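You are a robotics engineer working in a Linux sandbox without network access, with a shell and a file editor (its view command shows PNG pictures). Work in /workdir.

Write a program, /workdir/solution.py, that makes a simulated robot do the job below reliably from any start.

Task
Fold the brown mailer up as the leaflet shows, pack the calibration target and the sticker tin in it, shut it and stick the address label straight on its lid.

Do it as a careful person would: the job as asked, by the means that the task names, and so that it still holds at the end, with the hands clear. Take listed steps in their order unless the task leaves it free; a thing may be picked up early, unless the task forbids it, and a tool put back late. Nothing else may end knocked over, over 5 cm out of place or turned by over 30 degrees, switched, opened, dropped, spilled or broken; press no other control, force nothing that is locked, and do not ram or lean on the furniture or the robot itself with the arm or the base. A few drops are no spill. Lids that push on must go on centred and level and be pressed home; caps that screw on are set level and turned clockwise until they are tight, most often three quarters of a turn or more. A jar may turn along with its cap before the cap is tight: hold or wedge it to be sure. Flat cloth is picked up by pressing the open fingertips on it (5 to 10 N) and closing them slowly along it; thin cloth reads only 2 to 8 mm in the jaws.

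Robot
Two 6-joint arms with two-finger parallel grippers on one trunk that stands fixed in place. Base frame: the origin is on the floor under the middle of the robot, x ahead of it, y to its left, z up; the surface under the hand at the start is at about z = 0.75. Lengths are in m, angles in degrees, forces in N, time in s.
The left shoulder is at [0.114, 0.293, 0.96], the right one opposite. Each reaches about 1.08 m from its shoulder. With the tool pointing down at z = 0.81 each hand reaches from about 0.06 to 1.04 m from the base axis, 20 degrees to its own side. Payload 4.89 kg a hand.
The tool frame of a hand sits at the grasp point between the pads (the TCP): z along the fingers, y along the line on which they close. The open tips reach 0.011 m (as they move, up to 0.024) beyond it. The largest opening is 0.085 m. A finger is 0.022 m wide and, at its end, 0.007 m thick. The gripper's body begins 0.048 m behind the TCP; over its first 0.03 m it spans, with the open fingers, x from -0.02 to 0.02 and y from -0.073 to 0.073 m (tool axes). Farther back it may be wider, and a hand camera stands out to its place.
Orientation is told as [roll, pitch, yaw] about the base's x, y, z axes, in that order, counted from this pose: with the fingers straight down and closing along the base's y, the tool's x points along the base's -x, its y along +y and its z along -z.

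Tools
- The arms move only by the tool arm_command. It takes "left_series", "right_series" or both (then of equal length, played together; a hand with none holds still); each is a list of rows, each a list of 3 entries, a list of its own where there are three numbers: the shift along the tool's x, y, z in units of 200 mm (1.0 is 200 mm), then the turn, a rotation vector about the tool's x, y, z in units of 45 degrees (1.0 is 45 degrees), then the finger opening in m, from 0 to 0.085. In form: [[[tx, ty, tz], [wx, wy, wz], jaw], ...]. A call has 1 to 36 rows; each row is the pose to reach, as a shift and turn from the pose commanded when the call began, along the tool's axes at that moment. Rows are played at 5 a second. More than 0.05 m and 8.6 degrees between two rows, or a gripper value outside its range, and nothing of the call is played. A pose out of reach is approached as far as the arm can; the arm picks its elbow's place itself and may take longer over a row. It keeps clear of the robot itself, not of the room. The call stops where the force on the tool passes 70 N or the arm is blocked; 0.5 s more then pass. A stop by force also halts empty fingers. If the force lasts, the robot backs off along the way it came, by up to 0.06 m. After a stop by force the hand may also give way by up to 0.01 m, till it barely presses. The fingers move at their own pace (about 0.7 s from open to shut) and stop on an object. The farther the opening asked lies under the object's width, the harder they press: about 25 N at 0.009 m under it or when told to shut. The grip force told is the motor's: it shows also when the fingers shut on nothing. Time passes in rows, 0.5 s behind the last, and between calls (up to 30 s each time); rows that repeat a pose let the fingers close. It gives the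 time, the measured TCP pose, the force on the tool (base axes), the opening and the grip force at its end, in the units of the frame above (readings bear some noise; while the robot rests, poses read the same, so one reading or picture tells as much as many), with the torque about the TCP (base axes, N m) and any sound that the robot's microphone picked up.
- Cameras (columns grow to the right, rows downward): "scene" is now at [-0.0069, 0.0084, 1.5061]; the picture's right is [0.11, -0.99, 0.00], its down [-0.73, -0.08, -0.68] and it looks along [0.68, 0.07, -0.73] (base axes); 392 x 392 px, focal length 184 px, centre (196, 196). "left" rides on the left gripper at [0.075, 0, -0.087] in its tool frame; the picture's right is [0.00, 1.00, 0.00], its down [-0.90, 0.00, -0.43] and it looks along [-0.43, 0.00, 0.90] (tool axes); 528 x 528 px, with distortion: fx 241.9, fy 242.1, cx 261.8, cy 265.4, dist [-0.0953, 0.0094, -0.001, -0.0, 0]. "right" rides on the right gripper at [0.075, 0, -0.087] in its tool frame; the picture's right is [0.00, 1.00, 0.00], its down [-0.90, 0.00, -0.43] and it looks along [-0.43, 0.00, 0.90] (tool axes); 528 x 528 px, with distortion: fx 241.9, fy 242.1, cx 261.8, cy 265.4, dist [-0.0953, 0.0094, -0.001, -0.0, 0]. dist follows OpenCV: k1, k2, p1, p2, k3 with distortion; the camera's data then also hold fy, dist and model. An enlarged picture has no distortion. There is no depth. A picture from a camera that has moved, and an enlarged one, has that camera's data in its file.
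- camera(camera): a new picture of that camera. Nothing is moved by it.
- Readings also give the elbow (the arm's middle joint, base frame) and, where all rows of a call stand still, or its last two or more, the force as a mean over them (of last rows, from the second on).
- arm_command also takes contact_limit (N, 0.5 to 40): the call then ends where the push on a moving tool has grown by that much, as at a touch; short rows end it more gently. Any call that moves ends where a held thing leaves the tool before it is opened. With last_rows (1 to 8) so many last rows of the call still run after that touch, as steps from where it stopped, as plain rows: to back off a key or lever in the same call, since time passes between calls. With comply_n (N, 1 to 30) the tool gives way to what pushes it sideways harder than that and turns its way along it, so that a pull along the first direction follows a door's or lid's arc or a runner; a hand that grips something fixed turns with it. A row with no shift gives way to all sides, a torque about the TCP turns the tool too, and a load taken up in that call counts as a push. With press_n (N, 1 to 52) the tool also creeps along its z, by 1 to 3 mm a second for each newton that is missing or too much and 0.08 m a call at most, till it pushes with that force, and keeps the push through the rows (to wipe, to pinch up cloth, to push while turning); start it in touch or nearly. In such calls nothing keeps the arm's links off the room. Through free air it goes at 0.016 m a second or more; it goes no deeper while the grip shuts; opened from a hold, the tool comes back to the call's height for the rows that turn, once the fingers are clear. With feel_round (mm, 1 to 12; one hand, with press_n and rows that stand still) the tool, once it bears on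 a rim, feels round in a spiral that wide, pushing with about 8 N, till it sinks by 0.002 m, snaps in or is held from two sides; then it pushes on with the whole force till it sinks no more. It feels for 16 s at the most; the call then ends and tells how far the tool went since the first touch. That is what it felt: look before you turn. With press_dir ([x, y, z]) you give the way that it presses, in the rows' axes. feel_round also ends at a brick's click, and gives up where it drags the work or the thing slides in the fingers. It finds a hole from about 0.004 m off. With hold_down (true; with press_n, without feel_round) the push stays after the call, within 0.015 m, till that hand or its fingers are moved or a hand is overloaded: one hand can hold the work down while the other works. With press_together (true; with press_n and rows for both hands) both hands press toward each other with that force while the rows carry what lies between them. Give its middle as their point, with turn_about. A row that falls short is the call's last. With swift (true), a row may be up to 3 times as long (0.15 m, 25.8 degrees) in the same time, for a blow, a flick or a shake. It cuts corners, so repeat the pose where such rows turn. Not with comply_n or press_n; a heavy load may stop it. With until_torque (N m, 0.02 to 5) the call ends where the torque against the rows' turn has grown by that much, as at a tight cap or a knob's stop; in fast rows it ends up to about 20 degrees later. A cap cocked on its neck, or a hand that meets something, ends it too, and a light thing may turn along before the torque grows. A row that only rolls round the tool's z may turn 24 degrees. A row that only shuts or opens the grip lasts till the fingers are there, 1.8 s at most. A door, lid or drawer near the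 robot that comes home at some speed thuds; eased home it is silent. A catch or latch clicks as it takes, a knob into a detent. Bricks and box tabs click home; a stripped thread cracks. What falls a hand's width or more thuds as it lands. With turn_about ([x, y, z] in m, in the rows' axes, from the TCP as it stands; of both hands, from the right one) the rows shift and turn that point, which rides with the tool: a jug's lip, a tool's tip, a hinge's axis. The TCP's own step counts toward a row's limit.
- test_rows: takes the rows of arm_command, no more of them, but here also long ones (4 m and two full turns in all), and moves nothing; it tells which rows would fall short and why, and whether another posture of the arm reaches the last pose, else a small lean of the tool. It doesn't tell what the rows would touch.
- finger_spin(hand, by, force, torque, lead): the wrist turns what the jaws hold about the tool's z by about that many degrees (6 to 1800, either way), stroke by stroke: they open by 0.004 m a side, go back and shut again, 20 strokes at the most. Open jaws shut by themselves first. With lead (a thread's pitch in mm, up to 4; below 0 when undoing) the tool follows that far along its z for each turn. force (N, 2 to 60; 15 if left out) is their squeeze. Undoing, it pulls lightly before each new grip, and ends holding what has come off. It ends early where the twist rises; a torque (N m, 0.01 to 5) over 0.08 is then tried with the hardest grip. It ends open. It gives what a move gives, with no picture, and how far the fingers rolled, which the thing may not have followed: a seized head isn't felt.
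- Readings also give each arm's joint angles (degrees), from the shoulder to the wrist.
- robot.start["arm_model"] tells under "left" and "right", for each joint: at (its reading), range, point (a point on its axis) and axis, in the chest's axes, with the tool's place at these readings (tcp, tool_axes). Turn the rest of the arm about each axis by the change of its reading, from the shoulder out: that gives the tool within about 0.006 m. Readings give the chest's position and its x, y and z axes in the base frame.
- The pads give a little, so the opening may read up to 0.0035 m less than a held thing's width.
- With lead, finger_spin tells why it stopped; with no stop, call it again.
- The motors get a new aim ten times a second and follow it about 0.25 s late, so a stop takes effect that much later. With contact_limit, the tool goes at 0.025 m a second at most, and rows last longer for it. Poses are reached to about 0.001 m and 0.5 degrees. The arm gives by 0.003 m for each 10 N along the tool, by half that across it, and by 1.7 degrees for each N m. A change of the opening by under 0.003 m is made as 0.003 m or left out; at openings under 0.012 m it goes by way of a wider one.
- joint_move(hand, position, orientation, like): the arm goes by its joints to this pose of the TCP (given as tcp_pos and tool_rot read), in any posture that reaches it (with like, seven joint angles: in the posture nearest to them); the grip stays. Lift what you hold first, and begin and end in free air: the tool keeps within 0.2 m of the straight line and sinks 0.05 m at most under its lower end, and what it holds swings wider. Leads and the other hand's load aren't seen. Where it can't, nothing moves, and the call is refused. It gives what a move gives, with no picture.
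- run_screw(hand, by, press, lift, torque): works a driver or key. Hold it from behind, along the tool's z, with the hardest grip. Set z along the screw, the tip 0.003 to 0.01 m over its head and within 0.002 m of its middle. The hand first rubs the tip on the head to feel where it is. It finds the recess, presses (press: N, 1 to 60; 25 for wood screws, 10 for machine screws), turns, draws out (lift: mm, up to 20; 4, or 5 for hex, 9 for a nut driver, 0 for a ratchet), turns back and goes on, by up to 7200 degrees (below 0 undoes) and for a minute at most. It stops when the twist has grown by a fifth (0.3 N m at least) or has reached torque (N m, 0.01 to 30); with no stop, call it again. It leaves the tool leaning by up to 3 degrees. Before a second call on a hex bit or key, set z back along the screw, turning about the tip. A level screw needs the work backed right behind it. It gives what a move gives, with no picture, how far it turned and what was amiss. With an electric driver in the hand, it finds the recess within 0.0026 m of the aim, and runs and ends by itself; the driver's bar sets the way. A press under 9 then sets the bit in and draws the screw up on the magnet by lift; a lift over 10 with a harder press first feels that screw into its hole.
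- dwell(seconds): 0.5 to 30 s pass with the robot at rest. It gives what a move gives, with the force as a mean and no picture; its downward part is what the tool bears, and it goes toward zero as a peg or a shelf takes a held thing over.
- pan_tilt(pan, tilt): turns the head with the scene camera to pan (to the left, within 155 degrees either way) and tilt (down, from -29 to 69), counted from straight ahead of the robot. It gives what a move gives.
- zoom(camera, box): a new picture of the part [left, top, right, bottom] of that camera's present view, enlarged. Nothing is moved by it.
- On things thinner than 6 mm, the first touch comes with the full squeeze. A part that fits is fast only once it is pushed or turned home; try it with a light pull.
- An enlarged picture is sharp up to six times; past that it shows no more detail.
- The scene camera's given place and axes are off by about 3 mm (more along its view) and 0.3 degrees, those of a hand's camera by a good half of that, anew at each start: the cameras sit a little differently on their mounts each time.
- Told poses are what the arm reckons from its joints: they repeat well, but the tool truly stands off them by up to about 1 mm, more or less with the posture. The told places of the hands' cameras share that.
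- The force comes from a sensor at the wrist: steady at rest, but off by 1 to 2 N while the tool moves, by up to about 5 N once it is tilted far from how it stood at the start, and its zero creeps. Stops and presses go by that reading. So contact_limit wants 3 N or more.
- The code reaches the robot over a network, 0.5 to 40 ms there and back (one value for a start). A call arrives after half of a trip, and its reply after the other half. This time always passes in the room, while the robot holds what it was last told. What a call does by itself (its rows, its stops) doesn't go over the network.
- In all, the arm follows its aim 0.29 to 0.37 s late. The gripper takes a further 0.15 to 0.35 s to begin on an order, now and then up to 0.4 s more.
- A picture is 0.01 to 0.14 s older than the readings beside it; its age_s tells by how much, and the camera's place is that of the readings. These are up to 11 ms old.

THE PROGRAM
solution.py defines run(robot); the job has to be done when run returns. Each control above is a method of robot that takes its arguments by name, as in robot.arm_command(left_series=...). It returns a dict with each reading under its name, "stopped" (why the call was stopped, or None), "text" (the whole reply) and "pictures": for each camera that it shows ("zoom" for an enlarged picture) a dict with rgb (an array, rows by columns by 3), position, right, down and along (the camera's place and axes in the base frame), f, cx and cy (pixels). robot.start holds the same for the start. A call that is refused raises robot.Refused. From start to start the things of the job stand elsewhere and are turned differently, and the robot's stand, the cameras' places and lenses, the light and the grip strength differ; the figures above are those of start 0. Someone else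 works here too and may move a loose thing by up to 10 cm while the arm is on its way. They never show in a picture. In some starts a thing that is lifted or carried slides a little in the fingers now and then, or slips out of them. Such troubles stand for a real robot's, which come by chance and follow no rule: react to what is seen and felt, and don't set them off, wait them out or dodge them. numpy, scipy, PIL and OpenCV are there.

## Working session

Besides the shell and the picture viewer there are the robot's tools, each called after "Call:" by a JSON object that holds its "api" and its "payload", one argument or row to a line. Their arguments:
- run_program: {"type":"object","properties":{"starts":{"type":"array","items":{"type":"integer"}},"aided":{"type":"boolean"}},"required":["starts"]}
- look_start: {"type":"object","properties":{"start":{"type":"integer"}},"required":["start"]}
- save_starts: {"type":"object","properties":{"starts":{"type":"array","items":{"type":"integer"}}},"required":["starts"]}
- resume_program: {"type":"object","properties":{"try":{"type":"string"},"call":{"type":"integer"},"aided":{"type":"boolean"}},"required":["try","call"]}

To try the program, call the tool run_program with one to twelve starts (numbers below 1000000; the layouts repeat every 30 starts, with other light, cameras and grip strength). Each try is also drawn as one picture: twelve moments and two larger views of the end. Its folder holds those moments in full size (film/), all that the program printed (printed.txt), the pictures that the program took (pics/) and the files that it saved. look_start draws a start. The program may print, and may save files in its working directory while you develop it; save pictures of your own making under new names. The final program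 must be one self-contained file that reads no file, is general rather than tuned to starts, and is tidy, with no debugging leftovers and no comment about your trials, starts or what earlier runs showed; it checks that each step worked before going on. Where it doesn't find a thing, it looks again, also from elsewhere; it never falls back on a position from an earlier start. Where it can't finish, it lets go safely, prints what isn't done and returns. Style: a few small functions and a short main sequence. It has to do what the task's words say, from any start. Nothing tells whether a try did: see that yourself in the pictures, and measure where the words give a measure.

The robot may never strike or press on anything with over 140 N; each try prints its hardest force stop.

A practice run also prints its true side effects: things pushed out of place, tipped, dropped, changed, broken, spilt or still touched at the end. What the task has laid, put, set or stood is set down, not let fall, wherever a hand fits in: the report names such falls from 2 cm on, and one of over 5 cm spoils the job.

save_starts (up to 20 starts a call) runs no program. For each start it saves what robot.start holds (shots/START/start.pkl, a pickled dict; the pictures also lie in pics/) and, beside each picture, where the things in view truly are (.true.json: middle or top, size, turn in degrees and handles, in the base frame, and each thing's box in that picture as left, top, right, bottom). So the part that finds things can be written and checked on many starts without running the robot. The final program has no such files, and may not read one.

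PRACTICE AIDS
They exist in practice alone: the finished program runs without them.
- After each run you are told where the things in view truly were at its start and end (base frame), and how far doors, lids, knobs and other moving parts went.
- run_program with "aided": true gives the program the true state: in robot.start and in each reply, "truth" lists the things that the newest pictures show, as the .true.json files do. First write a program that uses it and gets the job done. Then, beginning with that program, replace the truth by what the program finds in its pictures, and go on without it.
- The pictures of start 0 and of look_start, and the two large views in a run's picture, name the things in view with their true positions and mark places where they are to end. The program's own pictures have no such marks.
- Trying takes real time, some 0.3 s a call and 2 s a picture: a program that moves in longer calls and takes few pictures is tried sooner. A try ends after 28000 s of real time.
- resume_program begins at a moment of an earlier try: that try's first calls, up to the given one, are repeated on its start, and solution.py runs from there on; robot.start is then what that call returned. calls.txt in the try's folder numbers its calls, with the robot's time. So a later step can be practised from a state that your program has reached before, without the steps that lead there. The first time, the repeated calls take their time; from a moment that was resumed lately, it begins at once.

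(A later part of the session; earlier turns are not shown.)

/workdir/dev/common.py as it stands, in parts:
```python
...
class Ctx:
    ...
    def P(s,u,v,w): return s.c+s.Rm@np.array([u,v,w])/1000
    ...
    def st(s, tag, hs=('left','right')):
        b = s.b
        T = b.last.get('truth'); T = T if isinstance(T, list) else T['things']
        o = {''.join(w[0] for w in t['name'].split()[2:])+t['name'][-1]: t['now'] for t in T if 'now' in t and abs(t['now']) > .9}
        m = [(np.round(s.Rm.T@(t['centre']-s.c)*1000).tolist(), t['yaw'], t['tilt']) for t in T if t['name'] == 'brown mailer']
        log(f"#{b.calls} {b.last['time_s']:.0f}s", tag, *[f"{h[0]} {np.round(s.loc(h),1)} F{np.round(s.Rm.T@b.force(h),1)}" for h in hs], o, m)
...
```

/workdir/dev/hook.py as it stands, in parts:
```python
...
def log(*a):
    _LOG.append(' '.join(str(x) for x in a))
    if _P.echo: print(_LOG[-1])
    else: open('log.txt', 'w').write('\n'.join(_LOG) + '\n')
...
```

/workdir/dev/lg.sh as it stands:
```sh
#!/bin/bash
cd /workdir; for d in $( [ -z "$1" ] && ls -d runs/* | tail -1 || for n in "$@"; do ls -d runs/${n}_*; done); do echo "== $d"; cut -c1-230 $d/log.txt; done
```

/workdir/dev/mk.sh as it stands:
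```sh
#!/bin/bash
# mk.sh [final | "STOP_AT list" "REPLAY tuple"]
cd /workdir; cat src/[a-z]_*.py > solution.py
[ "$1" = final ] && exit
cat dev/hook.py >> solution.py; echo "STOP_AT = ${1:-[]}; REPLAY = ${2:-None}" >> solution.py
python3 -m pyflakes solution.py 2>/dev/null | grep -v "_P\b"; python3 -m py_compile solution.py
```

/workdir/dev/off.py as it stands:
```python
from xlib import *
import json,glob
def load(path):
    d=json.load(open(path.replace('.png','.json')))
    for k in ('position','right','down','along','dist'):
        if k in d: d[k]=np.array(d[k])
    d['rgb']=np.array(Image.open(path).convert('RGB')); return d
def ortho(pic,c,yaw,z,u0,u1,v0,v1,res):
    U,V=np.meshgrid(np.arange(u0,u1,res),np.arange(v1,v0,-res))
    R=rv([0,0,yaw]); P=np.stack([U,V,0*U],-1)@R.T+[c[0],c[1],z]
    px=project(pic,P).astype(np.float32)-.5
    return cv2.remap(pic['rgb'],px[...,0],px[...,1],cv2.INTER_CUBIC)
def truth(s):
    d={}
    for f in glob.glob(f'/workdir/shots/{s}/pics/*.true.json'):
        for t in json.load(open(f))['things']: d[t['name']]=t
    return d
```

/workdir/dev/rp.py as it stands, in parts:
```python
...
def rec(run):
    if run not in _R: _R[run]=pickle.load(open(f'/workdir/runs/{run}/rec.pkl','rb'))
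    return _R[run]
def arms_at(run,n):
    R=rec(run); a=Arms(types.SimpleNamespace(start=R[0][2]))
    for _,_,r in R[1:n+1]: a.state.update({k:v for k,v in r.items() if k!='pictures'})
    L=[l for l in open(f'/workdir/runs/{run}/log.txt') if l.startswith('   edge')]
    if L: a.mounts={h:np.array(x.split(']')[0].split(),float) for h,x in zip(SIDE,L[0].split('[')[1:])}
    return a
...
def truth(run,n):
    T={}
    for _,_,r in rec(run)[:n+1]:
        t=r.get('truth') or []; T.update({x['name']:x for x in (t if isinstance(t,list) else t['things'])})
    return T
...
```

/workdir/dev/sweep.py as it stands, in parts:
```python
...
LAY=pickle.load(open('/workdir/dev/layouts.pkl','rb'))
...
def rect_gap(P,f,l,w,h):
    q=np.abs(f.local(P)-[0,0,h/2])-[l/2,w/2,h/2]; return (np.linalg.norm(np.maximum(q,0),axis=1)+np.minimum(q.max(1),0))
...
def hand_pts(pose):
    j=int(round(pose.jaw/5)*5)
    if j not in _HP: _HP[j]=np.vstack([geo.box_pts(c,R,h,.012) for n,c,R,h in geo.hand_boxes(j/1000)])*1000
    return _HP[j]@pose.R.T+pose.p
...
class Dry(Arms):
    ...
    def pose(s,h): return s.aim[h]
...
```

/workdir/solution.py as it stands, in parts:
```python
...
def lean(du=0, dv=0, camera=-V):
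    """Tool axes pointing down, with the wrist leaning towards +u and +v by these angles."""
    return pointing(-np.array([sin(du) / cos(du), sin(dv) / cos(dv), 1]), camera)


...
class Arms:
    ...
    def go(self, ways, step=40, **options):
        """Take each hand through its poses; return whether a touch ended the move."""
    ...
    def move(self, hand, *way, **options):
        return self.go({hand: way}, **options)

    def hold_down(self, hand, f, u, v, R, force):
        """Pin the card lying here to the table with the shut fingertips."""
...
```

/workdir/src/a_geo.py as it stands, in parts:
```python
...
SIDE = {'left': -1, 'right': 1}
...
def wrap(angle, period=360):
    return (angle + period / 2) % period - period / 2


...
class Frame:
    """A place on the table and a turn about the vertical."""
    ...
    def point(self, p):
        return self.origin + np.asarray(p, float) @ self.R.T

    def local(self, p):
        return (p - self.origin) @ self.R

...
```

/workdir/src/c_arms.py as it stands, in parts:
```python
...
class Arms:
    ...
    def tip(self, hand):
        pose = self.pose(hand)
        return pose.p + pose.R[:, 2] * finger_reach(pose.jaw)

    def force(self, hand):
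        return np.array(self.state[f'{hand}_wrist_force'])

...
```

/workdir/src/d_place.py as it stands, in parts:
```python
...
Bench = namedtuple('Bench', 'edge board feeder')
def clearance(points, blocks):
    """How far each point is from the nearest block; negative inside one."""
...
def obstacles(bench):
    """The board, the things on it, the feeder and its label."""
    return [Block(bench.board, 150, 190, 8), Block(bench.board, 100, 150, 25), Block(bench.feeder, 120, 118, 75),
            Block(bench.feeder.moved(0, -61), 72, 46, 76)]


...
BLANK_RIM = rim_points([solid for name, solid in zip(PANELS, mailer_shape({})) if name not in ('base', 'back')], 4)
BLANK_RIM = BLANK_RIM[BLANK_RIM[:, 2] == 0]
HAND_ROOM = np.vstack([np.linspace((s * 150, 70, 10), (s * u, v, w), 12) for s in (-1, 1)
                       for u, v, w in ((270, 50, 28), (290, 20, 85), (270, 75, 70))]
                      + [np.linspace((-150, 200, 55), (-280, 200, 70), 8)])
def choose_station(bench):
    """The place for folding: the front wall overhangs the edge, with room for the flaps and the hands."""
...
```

Call:
{"api": "resume_program", "payload": {
  "try": "039_start11",
  "call": 16,
  "aided": true
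}}

```text
start 11: the program ran to its end; ended at 139 s after 128 calls; force stops 0; side effects: none; picture: runs/043_start11/film.png
truly, at the start (base frame, m): brown mailer middle [0.554, 0.001, 0.751], turned -53.0 degrees; calibration target middle [0.544, 0.431, 0.766], turned -99.0 degrees; brown mailer inside top [0.557, 0.003, 0.753], turned -53.0 degrees; sticker tin middle [0.628, 0.41, 0.766], turned -111.0 degrees; address label middle [0.486, -0.265, 0.825], turned -80.0 degrees; kitting board middle [0.581, 0.422, 0.754], turned -104.0 degrees; brown mailer right front ear middle [0.555, -0.133, 0.751], turned to -0.0 degrees (shut 90.0, open 0.0); brown mailer right outer wall middle [0.624, -0.093, 0.751], turned to -0.0 degrees (shut 90.0, open 0.0); brown mailer front wall middle [0.49, -0.047, 0.751], turned to 0.0 degrees (shut 90.0, open 0.0); label feeder middle [0.546, -0.254, 0.787], turned -80.0 degrees; brown mailer right wall top middle [0.644, -0.119, 0.751], turned to -0.0 degrees (shut 90.0, open 0.0); brown mailer right inner wall middle [0.663, -0.144, 0.751], turned to -0.0 degrees (shut 90.0, open 0.0); brown mailer right back ear middle [0.681, -0.037, 0.751], turned to 0.0 degrees (shut 90.0, open 0.0); brown mailer back wall middle [0.618, 0.049, 0.751], turned to -0.0 degrees (shut 90.0, open 0.0); table scale tare button middle [0.694, 0.72, 0.769], slid to -0.0 (shut 0.0, open 0.002); brown mailer left front ear middle [0.426, 0.039, 0.751], turned to -0.0 degrees (shut 90.0, open 0.0)
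truly, at the end (base frame, m): brown mailer middle [0.56, 0.007, 0.752], turned -56.0 degrees; calibration target middle [0.544, 0.431, 0.766], turned -99.0 degrees; brown mailer inside top [0.564, 0.009, 0.753], turned -56.0 degrees; address label middle [0.486, -0.265, 0.825], turned -80.0 degrees; brown mailer left front ear middle [0.435, 0.052, 0.752], turned to -0.0 degrees (shut 90.0, open 0.0); brown mailer right back ear middle [0.686, -0.039, 0.752], turned to -0.0 degrees (shut 90.0, open 0.0); brown mailer right wall top middle [0.643, -0.118, 0.752], turned to 0.0 degrees (shut 90.0, open 0.0); brown mailer right outer wall middle [0.626, -0.091, 0.752], turned to -0.0 degrees (shut 90.0, open 0.0); brown mailer left outer wall middle [0.495, 0.105, 0.752], turned to 0.0 degrees (shut 90.0, open 0.0); brown mailer right inner wall middle [0.661, -0.144, 0.752], turned to 0.0 degrees (shut 90.0, open 0.0); brown mailer left inner wall middle [0.46, 0.158, 0.752], turned to 0.5 degrees (shut 90.0, open 0.0); brown mailer right lid wing middle [0.748, 0.014, 0.752], turned to 0.0 degrees (shut 90.0, open 0.0); brown mailer back wall middle [0.628, 0.052, 0.752], turned to 0.0 degrees (shut 90.0, open 0.0); brown mailer front wall middle [0.494, -0.038, 0.752], turned to -0.1 degrees (shut 90.0, open 0.0); brown mailer right front ear middle [0.554, -0.126, 0.752], turned to 0.0 degrees (shut 90.0, open 0.0); brown mailer left back ear middle [0.567, 0.14, 0.752], turned to 0.0 degrees (shut 90.0, open 0.0)
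truly, parts that move: brown mailer right front ear turns from 90 (shut) to 0 (open) degrees: -0 at the start, -0 to -0 on the way, 0 at the end; brown mailer right outer wall turns from 90 (shut) to 0 (open) degrees: -0 at the start, -0 to -0 on the way, -0 at the end; brown mailer front wall turns from 90 (shut) to 0 (open) degrees: 0 at the start, -0.1 to 0.1 on the way, -0.1 at the end; brown mailer right wall top turns from 90 (shut) to 0 (open) degrees: -0 at the start, -0 to -0 on the way, 0 at the end; brown mailer right inner wall turns from 90 (shut) to 0 (open) degrees: -0 at the start, -0 to -0 on the way, 0 at the end; brown mailer right back ear turns from 90 (shut) to 0 (open) degrees: 0 at the start, -0.1 to 0.2 on the way, -0 at the end; brown mailer back wall turns from 90 (shut) to 0 (open) degrees: -0 at the start, -0.1 to 0.1 on the way, 0 at the end; table scale tare button slides from 0 (shut) to 2 (open) mm: -0 at the start, -0 to -0 on the way, -0 at the end
```

```bash
cd /workdir; dev/lg.sh | tail -n +7 | grep -v "changed by"
```

```text
   #16 mailer (552.0,-0.4,307.8) err(-0.1,-2.4,0.8) sup 0.79 | 
w 0.8 yaw 0 lean 0 (-0,-4,-1|1,0) (0,-3,-1|-0,0) (0,4,-2|0,0) (-0,1,-1|0,-0) (1,2,-2|3,4) (-1,-0,0|0,1)
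w 0.8 yaw 45 lean 0 (1,-6,0|1,0) (2,-5,0|0,-0) (-0,6,-1|1,0) (-1,5,0|2,0) (0,6,-1|1,2) (-1,-0,2|1,0)
w 0.8 yaw -45 lean 0 (-0,-4,-2|1,0) (0,-3,-1|0,0) (0,4,-1|-0,0) (-0,3,-1|2,-0) (0,3,-1|0,1) (-1,-0,0|0,-0)
w 0.8 yaw 0 lean 5 (-0,-6,-2|3,3) (5,-5,-2|1,5) (3,2,-4|2,5) (1,3,-4|4,5) (3,3,-5|4,7) (3,3,-3|0,6)
w 0.8 yaw 0 lean 10 (-0,-5,-2|1,0) (0,-4,-2|0,0) (-0,5,-2|1,0) (-0,3,-1|0,0) (-0,3,-2|0,0) (-2,0,0|1,1)
w 0.8 yaw 45 lean 7 (2,-8,0|4,5) (6,-6,0|0,5) (4,3,-2|0,5) (1,3,-2|3,5) (2,4,-3|4,7) (3,1,0|1,6)
w 0.8 yaw -45 lean 7 (0,-3,-1|1,0) (1,-2,-1|0,0) (-0,5,-1|0,0) (-0,1,0|0,0) (1,2,-1|0,1) (-1,1,0|1,0)
w 0.8 yaw 0 lean -3 (-0,-5,-2|3,2) (3,-4,-1|3,3) (2,4,-3|0,4) (-1,4,-3|4,4) (1,4,-4|6,6) (0,4,-2|4,5)
dev stop
end #144 139s real 185s cpu 9s | 
```

```bash
cd /workdir; cat > /tmp/t3.py <<'E'
import sys,re,os; sys.path.insert(0,'/workdir/dev')
from rp import *
for d in sorted(glob.glob('runs/03[589]_*')):
    R=d[5:]
    if not os.path.exists(d+'/rec.pkl'): continue
    for l in open(d+'/log.txt'):
        m=re.match(r'#(\d+) \d+s slide_blank',l)
        if m:
            n=int(m[1]); out=[]
            for k in (2,3):
                A=arms_at(R,n+k); out+=[f'{h[0]} {A.tip(h)[:2].round()} w{A.tip(h)[2]-750:.1f} F{A.force(h)[2]:.0f}' for h in SIDE]
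            print(R,*out,sep=' | ')
E
python3 /tmp/t3.py
```

```text
035_start0 | l [677. 337.] w0.1 F5 | r [661.  10.] w-0.2 F3 | l [447. 201.] w-2.4 F-0 | r [579. -80.] w-0.2 F8
035_start10 | l [746.  75.] w-0.5 F3 | r [ 702. -248.] w0.3 F5 | l [546.  96.] w-2.4 F0 | r [ 679. -185.] w0.3 F6
035_start11 | l [407.  74.] w0.2 F8 | r [698. -73.] w0.5 F5 | l [414.  73.] w0.4 F2 | r [692. -72.] w0.1 F0
035_start14 | l [737. 290.] w0.1 F4 | r [633. -19.] w-0.1 F5 | l [843. 131.] w-0.0 F8 | r [552.  31.] w-0.0 F6
035_start2 | l [855.  29.] w-0.0 F4 | r [ 582. -150.] w0.3 F7 | l [628.  96.] w-0.0 F6 | r [ 496. -185.] w-2.7 F0
038_start0 | l [677. 336.] w0.1 F5 | r [660.  11.] w-0.5 F4 | l [447. 199.] w-1.5 F-0 | r [578. -80.] w-0.3 F6
038_start1 | l [522.  92.] w-0.0 F5 | r [815. -53.] w0.9 F6 | l [529. 253.] w0.2 F5 | r [431. -36.] w0.7 F8
039_start10 | l [745.  75.] w-0.3 F4 | r [ 702. -249.] w0.4 F5 | l [546.  95.] w-2.5 F0 | r [ 678. -185.] w0.1 F6
039_start11 | l [406.  74.] w0.2 F8 | r [698. -73.] w0.5 F6 | l [413.  73.] w0.3 F2 | r [692. -72.] w0.1 F0
039_start11 | l [407.  74.] w0.4 F8 | r [697. -73.] w0.2 F6 | l [410.  73.] w0.4 F1 | r [695. -73.] w0.2 F0
039_start11 | l [406.  74.] w0.2 F8 | r [697. -73.] w0.3 F7 | l [409.  73.] w0.4 F2 | r [695. -72.] w0.4 F1
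039_start11 | l [407.  74.] w0.4 F8 | r [697. -74.] w0.3 F3 | l [412.  73.] w0.6 F2 | r [692. -72.] w0.3 F-0
039_start11 | l [407.  74.] w0.4 F8 | r [698. -73.] w0.3 F6 | l [413.  73.] w0.4 F1 | r [692. -72.] w0.1 F1
039_start11 | l [406.  73.] w0.3 F7 | r [698. -73.] w0.1 F5 | l [346. 234.] w-1.1 F0 | r [478. -45.] w0.2 F3
039_start12 | l [680. 330.] w0.3 F5 | r [600.  13.] w-0.0 F5 | l [395. 224.] w-2.5 F0 | r [527. -55.] w0.1 F6
039_start13 | l [721. 185.] w-0.0 F6 | r [496. -51.] w-0.0 F7 | l [396. 199.] w-3.4 F0 | r [528. -79.] w0.1 F8
039_start14 | l [738. 290.] w0.4 F4 | r [632. -19.] w-0.0 F5 | l [846. 127.] w0.1 F6 | r [551.  40.] w0.3 F6
039_start14 | l [562. 176.] w-0.0 F6 | r [831.  -8.] w-0.2 F3 | l [628. 340.] w0.1 F7 | r [497.  60.] w-2.4 F0
039_start18 | l [730. 247.] w-0.0 F5 | r [760. -78.] w-0.1 F7 | l [626. 230.] w0.1 F5 | r [497. -50.] w-2.4 F-1
039_start2 | l [856.  29.] w0.1 F4 | r [ 583. -150.] w0.3 F6 | l [628.  96.] w-0.0 F6 | r [ 497. -186.] w-2.4 F0
039_start3 | l [633. 217.] w0.1 F5 | r [ 580. -104.] w-0.0 F7 | l [577. 199.] w-0.0 F3 | r [446. -80.] w-2.6 F1
```

```bash
cd /workdir; cat dev/sweep.py dev/sw_all.py dev/sw_slide.py; cat dev/fake.py | head -80
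```

```text
"""offline replay of src steps"""
import sys,pickle,glob,numpy as np
sys.path.insert(0,'/workdir/dev')
import geo, fake as FK
G={}
def load(names=None):
    for f in sorted(glob.glob('/workdir/src/[a-z]_*.py')): exec(open(f).read(),G)
    G['require']=lambda *a:None
    globals().update({k:v for k,v in G.items() if not k.startswith('__')})
load()
LAY=pickle.load(open('/workdir/dev/layouts.pkl','rb'))
def m(p): return (p.p/1000,p.R,p.jaw/1000)
def rect_gap(P,f,l,w,h):
    q=np.abs(f.local(P)-[0,0,h/2])-[l/2,w/2,h/2]; return (np.linalg.norm(np.maximum(q,0),axis=1)+np.minimum(q.max(1),0))
_HP={}
def hand_pts(pose):
    j=int(round(pose.jaw/5)*5)
    if j not in _HP: _HP[j]=np.vstack([geo.box_pts(c,R,h,.012) for n,c,R,h in geo.hand_boxes(j/1000)])*1000
    return _HP[j]@pose.R.T+pose.p
RAD={'fore':68,'w1':60,'w2':55,'w3':45}
class Dry(Arms):
    lim={'reach':-.5,'joint':3,'body':5,'arms':30,'hands':7,'table':12,'feeder':10,'board':4,'mailer':4}
    def __init__(s,edge=490,feeder=None,board=None,start=4):
        st=pickle.load(open(f'/workdir/shots/{start}/start.pkl','rb'))
        s.q={h:np.array(st[h+'_joint angles'])[geo.IDX] for h in SIDE}; s.aim={h:Pose(FK.fk(h,s.q[h])[0]*1000,FK.fk(h,s.q[h])[1],85) for h in SIDE}
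        s.edge,s.feeder,s.board=edge,feeder,board; s.worst={}; s.out=[]; s.time=0; s.clicks=0; s.low=[]; s.box=None; s.hits={}
    def keep(s,k,v,info=''):
        if k not in s.worst or v<s.worst[k][0]: s.worst[k]=(v,info)
    def pose(s,h): return s.aim[h]
    def force(s,h): return np.zeros(3)
    def wait(s,t): s.time+=t
    def look(s,*h): s.time+=.8; return []
    def play(s,rows,**o):
        n=len(next(iter(rows.values()))); s.time+=.5+.2*n
        for i in range(n):
            for h,path in rows.items():
                po=s.aim[h]=path[i]
                if i%2 and i<n-1: continue
                q,e,_=geo.ik(h,po.p/1000,po.R,s.q[h]); s.keep('reach',-e*1000,h[0])
                if e<.002: s.q[h]=q
                v,k=FK.margins(h,q); s.keep('joint',v,h[0]+str(k)); C=geo.capsules(h,q); s.keep('body',FK.body_gap(C)*1000,h[0])
                s.keep('table',FK.table_link_gap(C,s.edge/1000)*1000,h[0]); P=hand_pts(po); s.low.append(P[P[:,2]<TABLE+90])
                far=P[(P-po.p)@po.R[:,2]<-10]; qq=np.c_[s.edge-far[:,0],far[:,2]-TABLE]; s.keep('table',(np.linalg.norm(np.maximum(qq,0),axis=1)+np.minimum(qq.max(1),0)).min()+6,h[0]+' hand')
                if s.feeder:
                    s.keep('feeder',min(rect_gap(P,s.feeder,120,118,75).min(),rect_gap(P,s.feeder.moved(0,-61),70,44,1).min() if 0 else 999),h[0])
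                    if getattr(s,'label_there',True): s.keep('feeder',rect_gap(P-[0,0,75],s.feeder.moved(0,-61),70,44,1).min(),h[0]+' label')
                    for nm,a,b,r in C:
                        if nm in RAD: s.keep('feeder',rect_gap(np.linspace(a,b,8)*1000,s.feeder.moved(0,-12),120,142,75).min()-RAD[nm],h[0]+nm)
                if s.board: s.keep('board',min(rect_gap(P,s.board,150,190,8).min(),rect_gap(P,s.board,100,150,25).min()),h[0])
                if s.box:
                    f,folds=s.box; M=getattr(s,'_M',None)
                    if M is None or M[0] is not s.box: M=s._M=(s.box,{nm:panel_pts(nm,f,folds) for nm in PANELS})
                    for (part,pan),d in geo.clear(m(po),M[1],.004).items():
                        if not part.startswith(('pad','tongue')): s.hits[h[0]+':'+part+'/'+pan]=min(s.hits.get(h[0]+':'+part+'/'+pan,9),d*1000)
            if i%3==0 or i==n-1:
                g=geo.arm_gap(s.q['left'],s.q['right']); s.keep('arms',g[0]*1000,g[1]+'/'+g[2])
                if np.linalg.norm(s.aim['left'].p-s.aim['right'].p)<220 and (i%6==0 or i==n-1): s.keep('hands',1000*geo.hand_gap(*[m(s.aim[h]) for h in SIDE]))
        return n,False
    def mark(s,tag):
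        bad=' '.join(f'{k}={v:.0f}({i})' for k,(v,i) in s.worst.items() if v<s.lim[k])+''.join(f' {k}={v:.0f}' for k,v in s.hits.items())
        if bad: s.out.append(f'{tag}: {bad}')
        s.worst={}; s.hits={}
_PP={}
def panel_pts(nm,f,folds):
    so=dict(zip(PANELS,mailer_shape(folds)))[nm]; k=len(so)//2; mid=(so[:k]+so[k:])/2
    if nm not in _PP:
        flat=PANELS[nm][3][:k,:2]; P=[p for a,b in zip(flat,np.roll(flat,-1,0)) for p in np.linspace(a,b,int(np.linalg.norm(b-a)/3)+2)]
        lo,hi=flat.min(0),flat.max(0); P+=[(u,v) for u in np.arange(lo[0],hi[0],5) for v in np.arange(lo[1],hi[1],5) if cv2.pointPolygonTest(flat.astype(np.float32),(float(u),float(v)),False)>0]
        _PP[nm]=np.c_[np.array(P),np.ones(len(P))]@np.linalg.pinv(np.c_[flat,np.ones(k)])
    return f.point(_PP[nm]@mid)/1000
import sys; sys.path.insert(0,"/workdir/dev")
import sweep
from sweep import *
from multiprocessing import Pool
G=sweep.G
def one(s):
    d=LAY[s]; b=Bench(Frame(d['edge'],0,-90),Frame(*d['board']),Frame(*d['feeder'])); f=choose_station(b)
    a=Dry(d['edge'],b.feeder,b.board); a.state={'left_grip_force':20}; a.tip=lambda h:a.aim[h].p+a.aim[h].R[:,2]*24
    G['sight_mailer']=lambda v,near,folds,*k:Sighting(near,folds,1)
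    G['sight_item']=lambda v,item,floor,near,reach:Frame(*d['target' if item is TARGET else 'tin']) if floor==8 else near
    G['holds']=lambda *k:True; G['find_feeder']=lambda v,near,r:near; G['sight_label']=lambda v,near,*k:near
    def hook(n):
        fn=ORIG[n]
        def w(*k,**kw):
            if n=='take_label': a.label_there=False
            r=fn(*k,**kw); a.mark(n+''.join(' '+x for x in k if isinstance(x,str))); return r
        G[n]=w
    for n in ORIG: hook(n)
    a.go({h:[overhead(f,240,aside=SIDE[h]*135)] for h in SIDE}); a.worst={}
    f=G['close_ends'](a,G['stand_long_walls'](a,f),b)
    for item in (TARGET,TIN): f=G['pack'](a,item,f,b)
    f=G['shut'](a,f); G['stick_label'](a,f,b)
    return f'{s} edge {d["edge"]} y={f.y:.0f} t={a.time:.0f} '+'; '.join(o for o in a.out)
ORIG={n:G[n] for n in 'raise_front_wall crease_back_wall raise_back_wall take_wall leave_wall fold_ears right_back_wall raise_side_wall lock_side_wall find_mailer find_item pick put fold_wing crease_tuck close_lid find_label take_label lay_label press_label'.split()}
if __name__=='__main__':
    for o in Pool().imap(one,[int(a) for a in sys.argv[1:]] or range(20)): print(o,flush=True)
import sys; sys.path.insert(0,"/workdir/dev")
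from sweep import *
import time
from PIL import Image
from multiprocessing import Pool
def one(s):
    im=np.full((420,400,3),255,np.uint8)
    d=LAY[s]; b=Bench(Frame(d['edge'],0,-90),Frame(*d['board']),Frame(*d['feeder'])); st=choose_station(b); blank=Frame(*d['mailer'])
    a=Dry(d['edge'],b.feeder,b.board); a.go({hand:[Frame(660,60,-90).pose((k*200,0,370),lean())] for hand,k in SIDE.items()})
    over=Frame(min(blank.moved(0,50).x,700),blank.moved(0,50).y,-90); a.go({hand:[over.pose((k*115,0,300),lean(camera=k*U))] for hand,k in SIDE.items()}); a.mark('survey')
    o=f'{s} y={st.y:.0f} room %.0f/%.0f'%tuple(clearance(st.point(P),obstacles(b)).min() for P in (BLANK_RIM,HAND_ROOM))
    px=lambda P:np.c_[200-(P[:,1]-50)*.36,330-(P[:,0]-300)*.36].astype(np.int32)
    cv2.polylines(im,[px(np.array([[d['edge'],-500],[d['edge'],600]]))],False,(0,0,0))
    for bl in obstacles(b): cv2.polylines(im,[px(bl.frame.point(cuboid(bl.length,bl.width,0,0)[0][:4]))],True,(0,0,200))
    for k in range(4):
        a.go({h:[overhead(blank,240,aside=SIDE[h]*135)] for h in SIDE})
        t0=time.time(); way=plan_slide(blank,st,b); span,stretch,cage=max((*cage_span(way,(p,q),b),(p,q)) for p in (-1,1) for q in (-1,1))
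        o+=f' | {span}/{len(way)} {cage} st{-stretch:.0f} clr %.0f t%.1f'%(min(clearance(f.point(BLANK_RIM),obstacles(b)).min() for f in way[1:]),time.time()-t0)
        if span<3: break
        a.go({hand:[cage_pose(blank,hand,cage,8,130),cage_pose(blank,hand,cage,8,70)] for hand in SIDE}); blank=slide_blank(a,way[:span],cage); a.go({h:[overhead(blank,240,aside=SIDE[h]*135)] for h in SIDE}); a.mark(f'slide{k}')
        for f in way[:span]:
            for q in px(f.point(BLANK_RIM)): im[q[1],q[0]]=(200,150,80)
        for h in SIDE: cv2.polylines(im,[px(np.array([cage_pose(f,h,cage,0,0).p for f in way[:span]]))],False,(255,0,0) if h=='right' else (0,160,0),2)
        if span==len(way): break
    cv2.putText(im,f'{s}',(10,60),0,.7,(0,0,0),2)
    return o+' '+str(a.out),im
if __name__=='__main__':
    ss=[int(a) for a in sys.argv[1:]] or range(20)
    R=Pool().map(one,ss)
    for o,_ in R: print(o)
    ims=[r[1] for r in R]; ims+=[ims[0]*0]*(-len(ims)%5)
    Image.fromarray(np.vstack([np.hstack(ims[i:i+5]) for i in range(0,len(ims),5)])).save('/tmp/a.png')
"""offline replay of planned rows: reach, joint limits, body, arm-arm"""
import geo
from geo import *
exec(open('/workdir/dev/lib2.py').read())
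def rod(a,t):
    K=np.array([[0,-a[2],a[1]],[a[2],0,-a[0]],[-a[1],a[0],0]]); return np.eye(3)+np.sin(t)*K+(1-np.cos(t))*K@K
_M={h:([unit(AM[h]['axis'][i]) for i in IDX],[np.array(AM[h]['point'][i]) for i in IDX],np.array(AM[h]['at'])[IDX],np.array(AM[h]['tcp']),np.array(AM[h]['tool_axes']).T) for h in SIDE}
def fk(h,q):
    A,P,at,tcp,T=_M[h]; R=np.eye(3); t=np.array([0,0,.96]); pts=[];ax=[]
    for a,p,d in zip(A,P,np.radians(q-at)):
        pts.append(R@p+t); ax.append(R@a); Q=rod(a,d); t=t+R@(p-Q@p); R=R@Q
    return R@tcp+t,R@T,np.array(pts),np.array(ax)
geo.fk=fk
def body_gap(C):
    P=np.vstack([np.c_[np.linspace(a,b,8),np.full(8,r)] for n,a,b,r in C if n in('fore','w1','w2','w3')])
    q=np.c_[P[:,0]-.15,P[:,2]-.80]; g=(np.linalg.norm(np.maximum(q,0),axis=1)+np.minimum(q.max(1),0)-P[:,3]).min()-.008
    return min(g,(np.hypot(P[:,0],P[:,1])-P[:,3]).min()-.08)
def table_link_gap(C,edge):
    P=np.vstack([np.c_[np.linspace(a,b,8),np.full(8,{'fore':.068,'w1':.06,'w2':.055,'w3':.045}[n])] for n,a,b,r in C if n in('fore','w1','w2','w3')])
    q=np.c_[edge-P[:,0],P[:,2]-.75]; return (np.linalg.norm(np.maximum(q,0),axis=1)+np.minimum(q.max(1),0)-P[:,3]).min()
def margins(h,q):
    rg=np.array(AM[h]['range'])[IDX].copy(); rg[2]=(20,154); m=np.minimum(q-rg[:,0],rg[:,1]-q); return m.min(),int(m.argmin())
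class Fake(Dev):
    def __init__(s,start=4,edge=.492):
        s.edge=edge
        st=pickle.load(open(f'/workdir/shots/{start}/start.pkl','rb'))
        s.q={h:np.array(st[h+'_joint angles'])[IDX] for h in SIDE}; s.cmd={h:fk(h,s.q[h])[:2] for h in SIDE}; s.jaw={h:.085 for h in SIDE}
        s.worst={}; s.out=[]; s.rows=0; s.time=0; s.last={}
    def keep(s,k,v,info=''):
        if k not in s.worst or v<s.worst[k][0]: s.worst[k]=(v,info)
    def call(s,paths,**kw):
        n=len(next(iter(paths.values()))); s.time+=.5+.2*n
        for i in range(n):
            for h,path in paths.items():
                p,R,j=path[i]; s.cmd[h]=(p,R); s.jaw[h]=j
                if i%2 and i<n-1: continue
                q,e,m=ik(h,p,R,s.q[h]); s.keep('reach',-e*1000,h[0])
                if e<.002: s.q[h]=q
                v,k=margins(h,q); s.keep('joint',v,h[0]+str(k)); s.keep('body',body_gap(capsules(h,q))*1000,h[0]); s.keep('table',table_link_gap(capsules(h,q),s.edge)*1000,h[0])
            if i%3==0 or i==n-1:
                g=arm_gap(s.q['left'],s.q['right']); s.keep('arms',g[0]*1000,g[1]+'/'+g[2])
                if np.linalg.norm(s.cmd['left'][0]-s.cmd['right'][0])<.22 and (i%6==0 or i==n-1): s.keep('hands',1000*hand_gap(*[(*s.cmd[h],s.jaw[h]) for h in SIDE]))
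        return {'stopped':None,'text':''}
    def pose(s,h): return s.cmd[h]
    def st(s,f,tag,hs=None):
        lim={'reach':-.5,'joint':4,'body':8,'arms':35,'hands':10,'table':15}
        bad=' '.join(f'{k}={v:.0f}({i})' for k,(v,i) in s.worst.items() if v<lim[k])
        if bad: s.out.append(f'{tag}: {bad}')
        s.worst={}
    def wait(s,t): s.time+=t
    def snap(s,*a,**k): pass
    def pic(s,*a,**k): pass
    def place(s,f,poses):
        for h,p in poses.items(): s.mv(h,[p])
        s.worst={}
```

```bash
cd /workdir; cat dev/geo.py | cut -c1-260; cat > /tmp/t3.py <<'E'
import sys; sys.path.insert(0,'/workdir/dev')
from sweep import *
import rp
A=rp.arms_at('039_start10',73); p=A.pose('right'); P=hand_pts(p); fd=Frame(744,-362,-63)
g=rect_gap(P,fd,120,118,75); print(g.min(),P[g.argmin()],(P[g.argmin()]-p.p)@p.R,p.p)
print(rp.truth('039_start10',73)['label feeder'],rp.truth('039_start10',73)['address label'])
for s,d in LAY.items() if isinstance(LAY,dict) else enumerate(LAY):
    b=Bench(Frame(d['edge'],0,-90),Frame(*d['board']),Frame(*d['feeder'])); st=choose_station(b)
    print(s,d['edge'],round(st.y),'room %.0f/%.0f'%tuple(clearance(st.point(P),obstacles(b)).min() for P in (BLANK_RIM,HAND_ROOM)),'board',st.local(b.board.origin)[:2].round(),round(wrap(b.board.yaw+90,180)),'feeder',st.local(b.feeder.origin)[:2].round(),round(b.feeder.yaw+90))
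E
python3 /tmp/t3.py
```

```text
"""offline collision model, metres, base frame"""
from off import *
from common import reach, tip
def seg_box(a,b,r,hx):
    a=np.array([0,*a],float);b=np.array([0,*b],float);d=b-a;L=np.linalg.norm(d);z=d/L
    return ((a+b)/2, np.column_stack([[1,0,0],np.cross(z,[1,0,0]),z]), np.array([hx,r,L/2+r*.7]))
def hand_boxes(j):
    t=reach(j)*1000; j=j*1000; I=np.eye(3); B=[]
    def bx(x0,x1,y0,y1,z0,z1): return (np.array([x0+x1,y0+y1,z0+z1])/2,I,np.abs([x1-x0,y1-y0,z1-z0])/2)
    for s,n in ((1,'+'),(-1,'-')):
        y=j/2; f=j/85; dy,dz=62+4*f,-66-15*f
        B+=[('pad'+n,bx(-11,11,s*y,s*(y+7),t-37.5,t)),('tongue'+n,bx(-7,7,s*(y+7),s*(y+12.5),t-40,t-6)),('knuckle'+n,bx(-13.5,13.5,s*(y+1.5),s*(y+17),t-51,t-38)),
            ('heel'+n,seg_box((s*(y+14),t-43),(s*(y+26),t-51),5,11)),('link'+n,seg_box((s*(y+7.7),t-44.5),(s*13.2,-77.5),6,19.5)),
            ('coupler'+n,seg_box((s*(y+26),t-51),(s*dy,dz),6,11)),('driver'+n,seg_box((s*dy,dz),(s*30.6,-83.5),6,6))]
    B+=[('palm',bx(-17,17,-24,24,-48,-65)),('palm2',bx(-20,20,-42,42,-65,-95)),('box',bx(-57,-33,-15,15,-128,-88))]
    B+=[('cam',(np.array([80,0,-98.]),rv([0,-25.5,0]),np.array([12,13,12.]))),('stalk',(np.array([53,0,-112.]),rv([0,-25.5,0]),np.array([20,5,4.])))]
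    for k in range(3): B.append(('body',(np.array([0,0,-145.]),rv([0,0,30*k]),np.array([28,28,50.]))))
    return [(n,c/1000,R,h/1000) for n,(c,R,h) in B]
def world(p,R,j): return [(n,p+R@c,R@Q,h) for n,c,Q,h in hand_boxes(j)]
def sdf(P,c,R,h):
    q=np.abs((P-c)@R)-h; return np.linalg.norm(np.maximum(q,0),axis=1)+np.minimum(q.max(1),0)
def box_pts(c,R,h,d=.004):
    g=[np.linspace(-a,a,max(2,int(2*a/d)+1)) for a in h]; P=np.stack(np.meshgrid(*g),-1).reshape(-1,3)
    P=P[(np.abs(np.abs(P)-h)<1e-9).sum(1)>=2]; return P@R.T+c
def mir(p): return [(-u,v) for u,v in p][::-1]
def mirv(p): return [(u,-v) for u,v in p][::-1]
EAR=[(85,54),(128.5,54),(131.5,57),(131.5,91),(107,105),(85,106.5)]
WING=[(76.8,112),(92,115.5),(103,123),(115,137),(125,155),(125.3,183.5),(76.8,201)]
PAN={'base':(None,None,None,[(-88.3,-51.5),(88.3,-51.5),(88.3,51.5),(-88.3,51.5)]),
 'front':('base',(0,-51.5),(-1,0),[(-85,-108.8),(85,-108.8),(85,-51.5),(-85,-51.5)]),
 'back':('base',(0,51.5),(1,0),[(-85,51.5),(85,51.5),(85,109.5),(-85,109.5)]),
 'lid':('back',(0,109.5),(1,0),[(-76.8,109.5),(76.8,109.5),(76.8,209.3),(-76.8,209.3)]),
 'tuck':('lid',(0,209.3),(1,0),[(-72.5,209.3),(72.5,209.3),(72.5,240),(66,254),(53,259.5),(-53,259.5),(-66,254),(-72.5,240)])}
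for s,n in ((1,'R'),(-1,'L')):
    f=(lambda p:p) if s>0 else mir
    PAN['earF'+n]=('front',(85*s,0),(0,-s),f(mirv(EAR))); PAN['earB'+n]=('back',(85*s,0),(0,-s),f(EAR)); PAN['wing'+n]=('lid',(76.8*s,0),(0,-s),f(WING))
    PAN['out'+n]=('base',(88.3*s,0),(0,-s),f([(88.3,-52.7),(146.3,-52.7),(146.3,52.7),(88.3,52.7)]))
    PAN['top'+n]=('out'+n,(146.3*s,0),(0,-s),f([(146.3,-49),(153.1,-49),(153.1,49),(146.3,49)]))
    PAN['in'+n]=('top'+n,(153.1*s,0),(0,-s),f([(153.1,-49),(207.8,-45.8),(207.8,45.8),(153.1,49)]))
def xf(name,ang):
    par,pv,ax,_=PAN[name]
    if par is None: return np.eye(3),np.zeros(3)
    R,t=xf(par,ang); Q=rv(np.array([*ax,0])*ang.get(name,0)); pv=np.array([*pv,1.5])
    return R@Q, t+R@(pv-Q@pv)
_pp={}
def panel_pts(name):
    if name not in _pp:
        poly=np.array(PAN[name][3],np.float32); P=[]
        for a,b in zip(poly,np.roll(poly,-1,0)): P+=list(np.linspace(a,b,int(np.linalg.norm(b-a)/2)+2))
        lo,hi=poly.min(0),poly.max(0)
        P+=[(u,v) for u in np.arange(lo[0],hi[0],3) for v in np.arange(lo[1],hi[1],3) if cv2.pointPolygonTest(poly,(float(u),float(v)),False)>0]
        P=np.array(P); _pp[name]=np.c_[P,np.full(len(P),1.5)]
    return _pp[name]
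def mailer(ang,c,Rm):
    out={}
    for n in PAN:
        R,t=xf(n,ang); out[n]=(panel_pts(n)@R.T+t)/1000@Rm.T+c
    return out
def clear(pose,M,thr=.008):
    res={}
    for n,c,R,h in world(*pose):
        for k,P in M.items():
            if np.linalg.norm(P.mean(0)-c)>.11+np.linalg.norm(h): continue
            d=sdf(P,c,R,h).min()-.0015
            if d<thr: res[n,k]=min(res.get((n,k),9),d)
    return res
def hand_pts(pose,d=.005): return np.vstack([box_pts(c,R,h,d) for n,c,R,h in world(*pose)])
def table_gap(pose,edge):
    P=hand_pts(pose,.004); q=np.c_[edge-P[:,0],P[:,2]-.75]
    return (np.linalg.norm(np.maximum(q,0),axis=1)+np.minimum(q.max(1),0)).min()
def hand_gap(a,b):
    P=hand_pts(a); return min(sdf(P,c,R,h).min() for n,c,R,h in world(*b))
AM=pickle.load(open('/workdir/shots/0/start.pkl','rb'))['arm_model']; IDX=[0,1,3,4,5,6]
def fk(h,q):
    m=AM[h]; R=np.eye(3); t=np.array([0,0,.96]); pts=[];ax=[]
    for k,i in enumerate(IDX):
        a=np.array(m['axis'][i]);p=np.array(m['point'][i]); pts.append(R@p+t); ax.append(R@a)
        Q=rv(unit(a)*(q[k]-m['at'][i])); t=t+R@(p-Q@p); R=R@Q
    return R@np.array(m['tcp'])+t, R@np.array(m['tool_axes']).T, np.array(pts), np.array(ax)
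def home(h): return np.array(AM[h]['at'])[IDX]
def ik(h,p,R,q):
    q=np.array(q,float)
    for it in range(80):
        p1,R1,pts,ax=fk(h,q); e=np.r_[p-p1,.3*Rot.from_matrix(R@R1.T).as_rotvec()]
        if np.linalg.norm(e)<2e-4: break
        J=np.vstack([np.cross(ax,p1-pts).T,.3*ax.T]); d=np.degrees(J.T@np.linalg.solve(J@J.T+1e-5*np.eye(6),e))
        q+=d*min(1,12/np.abs(d).max())
    rg=np.array(AM[h]['range'])[IDX]
    return q,np.linalg.norm(e),np.minimum(q-rg[:,0],rg[:,1]-q)
def capsules(h,q):
    p,R,P,A=fk(h,q); z=R[:,2]; w3=p-z*.242; lat=A[1]
    sh=P[1]; up=sh+lat*((P[0]-sh)@lat)*0; side=np.sign((P[0]-sh)@lat)*lat
    e_up=P[2]-side*((P[2]-sh)@side); e_fo=P[2]; w1=P[3]; w2=P[4]
    return [('upper',sh,e_up,.06),('elbow',e_up-side*.04,e_fo+side*.03,.06),('fore',e_fo,w1,.045),('w1',w1+side*.02,w2,.043),('w2',w2-unit(w3-w2)*.02,w3,.043),('w3',w3-z*.015,p-z*.10,.042)]
def seg_d(a,b,c,d):
    s=np.linspace(0,1,25)[:,None]; P=a+(b-a)*s; t=np.clip((P-c)@(d-c)/((d-c)@(d-c)),0,1)[:,None]
    return np.linalg.norm(P-c-t*(d-c),axis=1).min()
def arm_gap(ql,qr):
    return min((seg_d(a,b,c,d)-r-s,n,m) for n,a,b,r in capsules('left',ql) for m,c,d,s in capsules('right',qr))
def draw(im,pic,poses,ang=None,c=None,Rm=None,k=1):
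    for pose in poses:
        for n,cc,R,h in world(*pose):
            for q in project(pic,box_pts(cc,R,h,.002))*k: cv2.circle(im,(int(q[0]),int(q[1])),0,(0,255,0),-1)
    return im
-3.1009568564296615 [ 684.3 -336.7  821.9] [-11.  -69.3 -65. ] [ 692.6 -241.7  828.7]
{'name': 'label feeder', 'centre': [0.744, -0.362, 0.787], 'size': [0.12, 0.118, 0.075], 'yaw': -63.0, 'tilt': 0, 'foot_top_z': [0.75, 0.825]} {'name': 'address label', 'centre': [0.69, -0.391, 0.825], 'size': [0.07, 0.044, 0.0], 'yaw': -63.0, 'tilt': 0, 'foot_top_z': [0.825, 0.826]}
0 490 60 room 51/58 board [-408.  260.] -17 feeder [230. 221.] 14
1 440 110 room 61/19 board [-333.  105.] -14 feeder [339. 146.] -10
2 540 -35 room 41/26 board [-280.  172.] 84 feeder [294. 183.] 30
3 490 60 room 70/39 board [-315.  201.] -56 feeder [415. 166.] -10
4 490 60 room 87/25 board [-388.  226.] 17 feeder [307. 185.] -38
5 540 60 room 51/36 board [-246.  229.] -9 feeder [433. 221.] -23
6 440 25 room 48/26 board [-337.  155.] 10 feeder [393. 214.] -16
7 490 60 room 104/53 board [-427.  287.] 47 feeder [326. 201.] -17
8 490 60 room 66/41 board [-301.  206.] 27 feeder [411. 221.] -8
9 440 60 room 115/54 board [-400.  203.] 53 feeder [344. 200.] -23
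10 590 -45 room 11/1 board [-326.   97.] 25 feeder [318. 132.] 27
11 390 90 room 75/24 board [-332.  169.] -14 feeder [344. 134.] 10
12 440 85 room 94/26 board [-414.  135.] 14 feeder [342. 128.] 20
13 440 60 room 124/46 board [-349.  265.] 87 feeder [401. 114.] -13
14 540 200 room 40/30 board [-260.  234.] 90 feeder [371. 122.] -12
15 540 0 room 37/21 board [-316.  161.] 3 feeder [355. 115.] -1
16 490 60 room 74/43 board [-319.  154.] -60 feeder [398. 131.] 0
17 490 60 room 97/43 board [-312.  263.] 48 feeder [378. 161.] 8
18 540 60 room 66/20 board [-335.  134.] -23 feeder [267. 184.] 14
19 490 60 room 110/49 board [-340.  259.] -9 feeder [341. 194.] -28
```

```bash
cd /workdir
dev/mk.sh "[]" "('039_start12',24)"; cat >> solution.py <<'E'

def raise_front_wall(arms, f):
    R = lean(20, -35)
    arms.go({'left': [f.pose((15, 28, 90), lean(0, 25))],
             'right': [f.pose((25, -135, 60), R), f.pose((25, -122, -20), R)]})
    for name, L, force in (('25', lean(0, 25), 25), ('15', lean(0, 15), 25), ('25/15N', lean(0, 25), 15), ('35', lean(0, 35), 25)):
        res = []
        for k in range(5):
            try:
                arms.hold_down('left', f, 15, 28, L, force)
                r = arms.state['left_wrist_force']
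                arms.move('right', f.pose((25, -130, -25), R), f.pose((25, -140, 0), R), f.pose((25, -122, -20), R), step=5)
                res.append((r, arms.state['left_wrist_force']))
            except Failed as e:
                res.append('SPIKE')
            arms.move('left', f.pose((15, 28, 30), L))
        log(name, *res)
    raise _Stop
E
```

```text
(no output)
```

Call:
{"api": "resume_program", "payload": {
  "try": "039_start12",
  "call": 24
}}

```text
start 12: the program ran to its end; ended at 216 s after 101 calls; force stops 0; side effects: none; picture: runs/044_start12/film.png
truly, at the start (base frame, m): brown mailer middle [0.64, 0.171, 0.751], turned -131.0 degrees; calibration target middle [0.634, 0.509, 0.766], turned 109.0 degrees; brown mailer inside top [0.643, 0.168, 0.753], turned -131.0 degrees; sticker tin middle [0.551, 0.488, 0.766], turned 97.0 degrees; address label middle [0.533, -0.278, 0.825], turned -70.0 degrees; brown mailer right inner wall middle [0.522, 0.033, 0.751], turned to -0.0 degrees (shut 90.0, open 0.0); brown mailer right wall top middle [0.542, 0.057, 0.751], turned to -0.0 degrees (shut 90.0, open 0.0); brown mailer right outer wall middle [0.563, 0.081, 0.751], turned to -0.0 degrees (shut 90.0, open 0.0); brown mailer right back ear middle [0.63, 0.038, 0.751], turned to 0.0 degrees (shut 90.0, open 0.0); kitting board middle [0.597, 0.5, 0.754], turned 104.0 degrees; brown mailer right lid wing middle [0.697, -0.008, 0.751], turned to 0.0 degrees (shut 90.0, open 0.0); brown mailer right front ear middle [0.51, 0.141, 0.751], turned to -0.0 degrees (shut 90.0, open 0.0); brown mailer back wall middle [0.701, 0.118, 0.751], turned to -0.0 degrees (shut 90.0, open 0.0); brown mailer lid middle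 [0.761, 0.067, 0.751], turned to -0.0 degrees (shut 90.0, open 0.0); brown mailer front wall middle [0.579, 0.223, 0.751], turned to 0.0 degrees (shut 90.0, open 0.0); label feeder middle [0.591, -0.258, 0.787], turned -70.0 degrees
truly, at the end (base frame, m): brown mailer middle [0.465, 0.085, 0.752], turned -91.0 degrees; calibration target middle [0.634, 0.509, 0.766], turned 109.0 degrees; brown mailer inside top [0.469, 0.085, 0.753], turned -91.0 degrees; sticker tin middle [0.551, 0.488, 0.766], turned 97.0 degrees; brown mailer back wall middle [0.546, 0.084, 0.752], turned to 0.0 degrees (shut 90.0, open 0.0); brown mailer front wall middle [0.385, 0.086, 0.751], turned to -0.1 degrees (shut 90.0, open 0.0); brown mailer right front ear middle [0.385, -0.021, 0.751], turned to -0.0 degrees (shut 90.0, open 0.0); brown mailer right back ear middle [0.543, -0.024, 0.752], turned to 0.0 degrees (shut 90.0, open 0.0); brown mailer right outer wall middle [0.463, -0.033, 0.752], turned to 0.0 degrees (shut 90.0, open 0.0); brown mailer lid middle [0.625, 0.082, 0.752], turned to -0.0 degrees (shut 90.0, open 0.0); brown mailer left back ear middle [0.546, 0.191, 0.752], turned to 0.0 degrees (shut 90.0, open 0.0); brown mailer left outer wall middle [0.467, 0.202, 0.752], turned to 0.0 degrees (shut 90.0, open 0.0); brown mailer left front ear middle [0.388, 0.194, 0.751], turned to -0.7 degrees (shut 90.0, open 0.0); brown mailer right wall top middle [0.463, -0.065, 0.752], turned to 0.0 degrees (shut 90.0, open 0.0); brown mailer right lid wing middle [0.623, -0.016, 0.752], turned to 0.0 degrees (shut 90.0, open 0.0); brown mailer left lid wing middle [0.626, 0.181, 0.752], turned to 0.0 degrees (shut 90.0, open 0.0)
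truly, parts that move: brown mailer right inner wall turns from 90 (shut) to 0 (open) degrees: -0 at the start, -0 to -0 on the way, -0 at the end; brown mailer right wall top turns from 90 (shut) to 0 (open) degrees: -0 at the start, -0 to -0 on the way, 0 at the end; brown mailer right outer wall turns from 90 (shut) to 0 (open) degrees: -0 at the start, -0 to -0 on the way, 0 at the end; brown mailer right back ear turns from 90 (shut) to 0 (open) degrees: 0 at the start, 0 to 0 on the way, 0 at the end; brown mailer right lid wing turns from 90 (shut) to 0 (open) degrees: 0 at the start, 0 to 0 on the way, 0 at the end; brown mailer right front ear turns from 90 (shut) to 0 (open) degrees: -0 at the start, -0 to -0 on the way, -0 at the end; brown mailer back wall turns from 90 (shut) to 0 (open) degrees: -0 at the start, -0 to -0 on the way, 0 at the end; brown mailer lid turns from 90 (shut) to 0 (open) degrees: -0 at the start, -0 to -0 on the way, -0 at the end
```

```bash
cd /workdir; tail -n +9 runs/044*/log.txt | grep -v "changed by"
```

```text
25 ([-1.6, 0.5, 24.1], [-1.5, 0.0, 23.9]) ([-1.3, 0.7, 23.9], [-1.4, 0.4, 23.7]) ([-2.0, 3.4, 24.2], [-1.9, 3.1, 24.6]) ([-2.1, 3.5, 27.1], [-1.5, 3.3, 24.5]) ([-1.9, 3.4, 24.5], [-1.7, 3.2, 24.6])
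15 ([-4.1, 3.5, 26.9], [-3.5, 3.0, 24.1]) ([-4.9, 4.3, 26.9], [-4.5, 3.7, 24.6]) ([-4.3, 3.4, 26.8], [-4.4, 3.3, 27.0]) ([-4.9, 4.1, 26.7], [-4.7, 3.8, 26.7]) ([-4.8, 3.9, 26.9], [-3.7, 3.1, 24.3])
25/15N ([-1.7, 2.1, 13.8], [-1.5, 1.6, 13.8]) ([-1.1, -0.5, 13.4], [-1.8, 2.1, 16.2]) ([-1.0, 1.8, 13.8], [-1.2, 1.5, 13.8]) ([-1.3, 1.9, 13.9], [-1.2, 2.2, 13.9]) ([-1.4, 1.7, 13.6], [-1.3, 1.5, 13.8])
35 ([-0.9, 2.9, 24.9], [-1.1, 2.7, 24.8]) ([-0.8, 3.1, 25.3], [-0.8, 3.1, 25.1]) ([-0.3, 0.0, 24.2], [-0.5, -0.2, 24.3]) ([-0.9, 2.9, 25.1], [-0.9, 3.0, 24.9]) ([-0.5, 0.0, 24.1], [-0.4, -0.1, 24.2])
dev stop
end #125 216s real 194s cpu 7s | 
```

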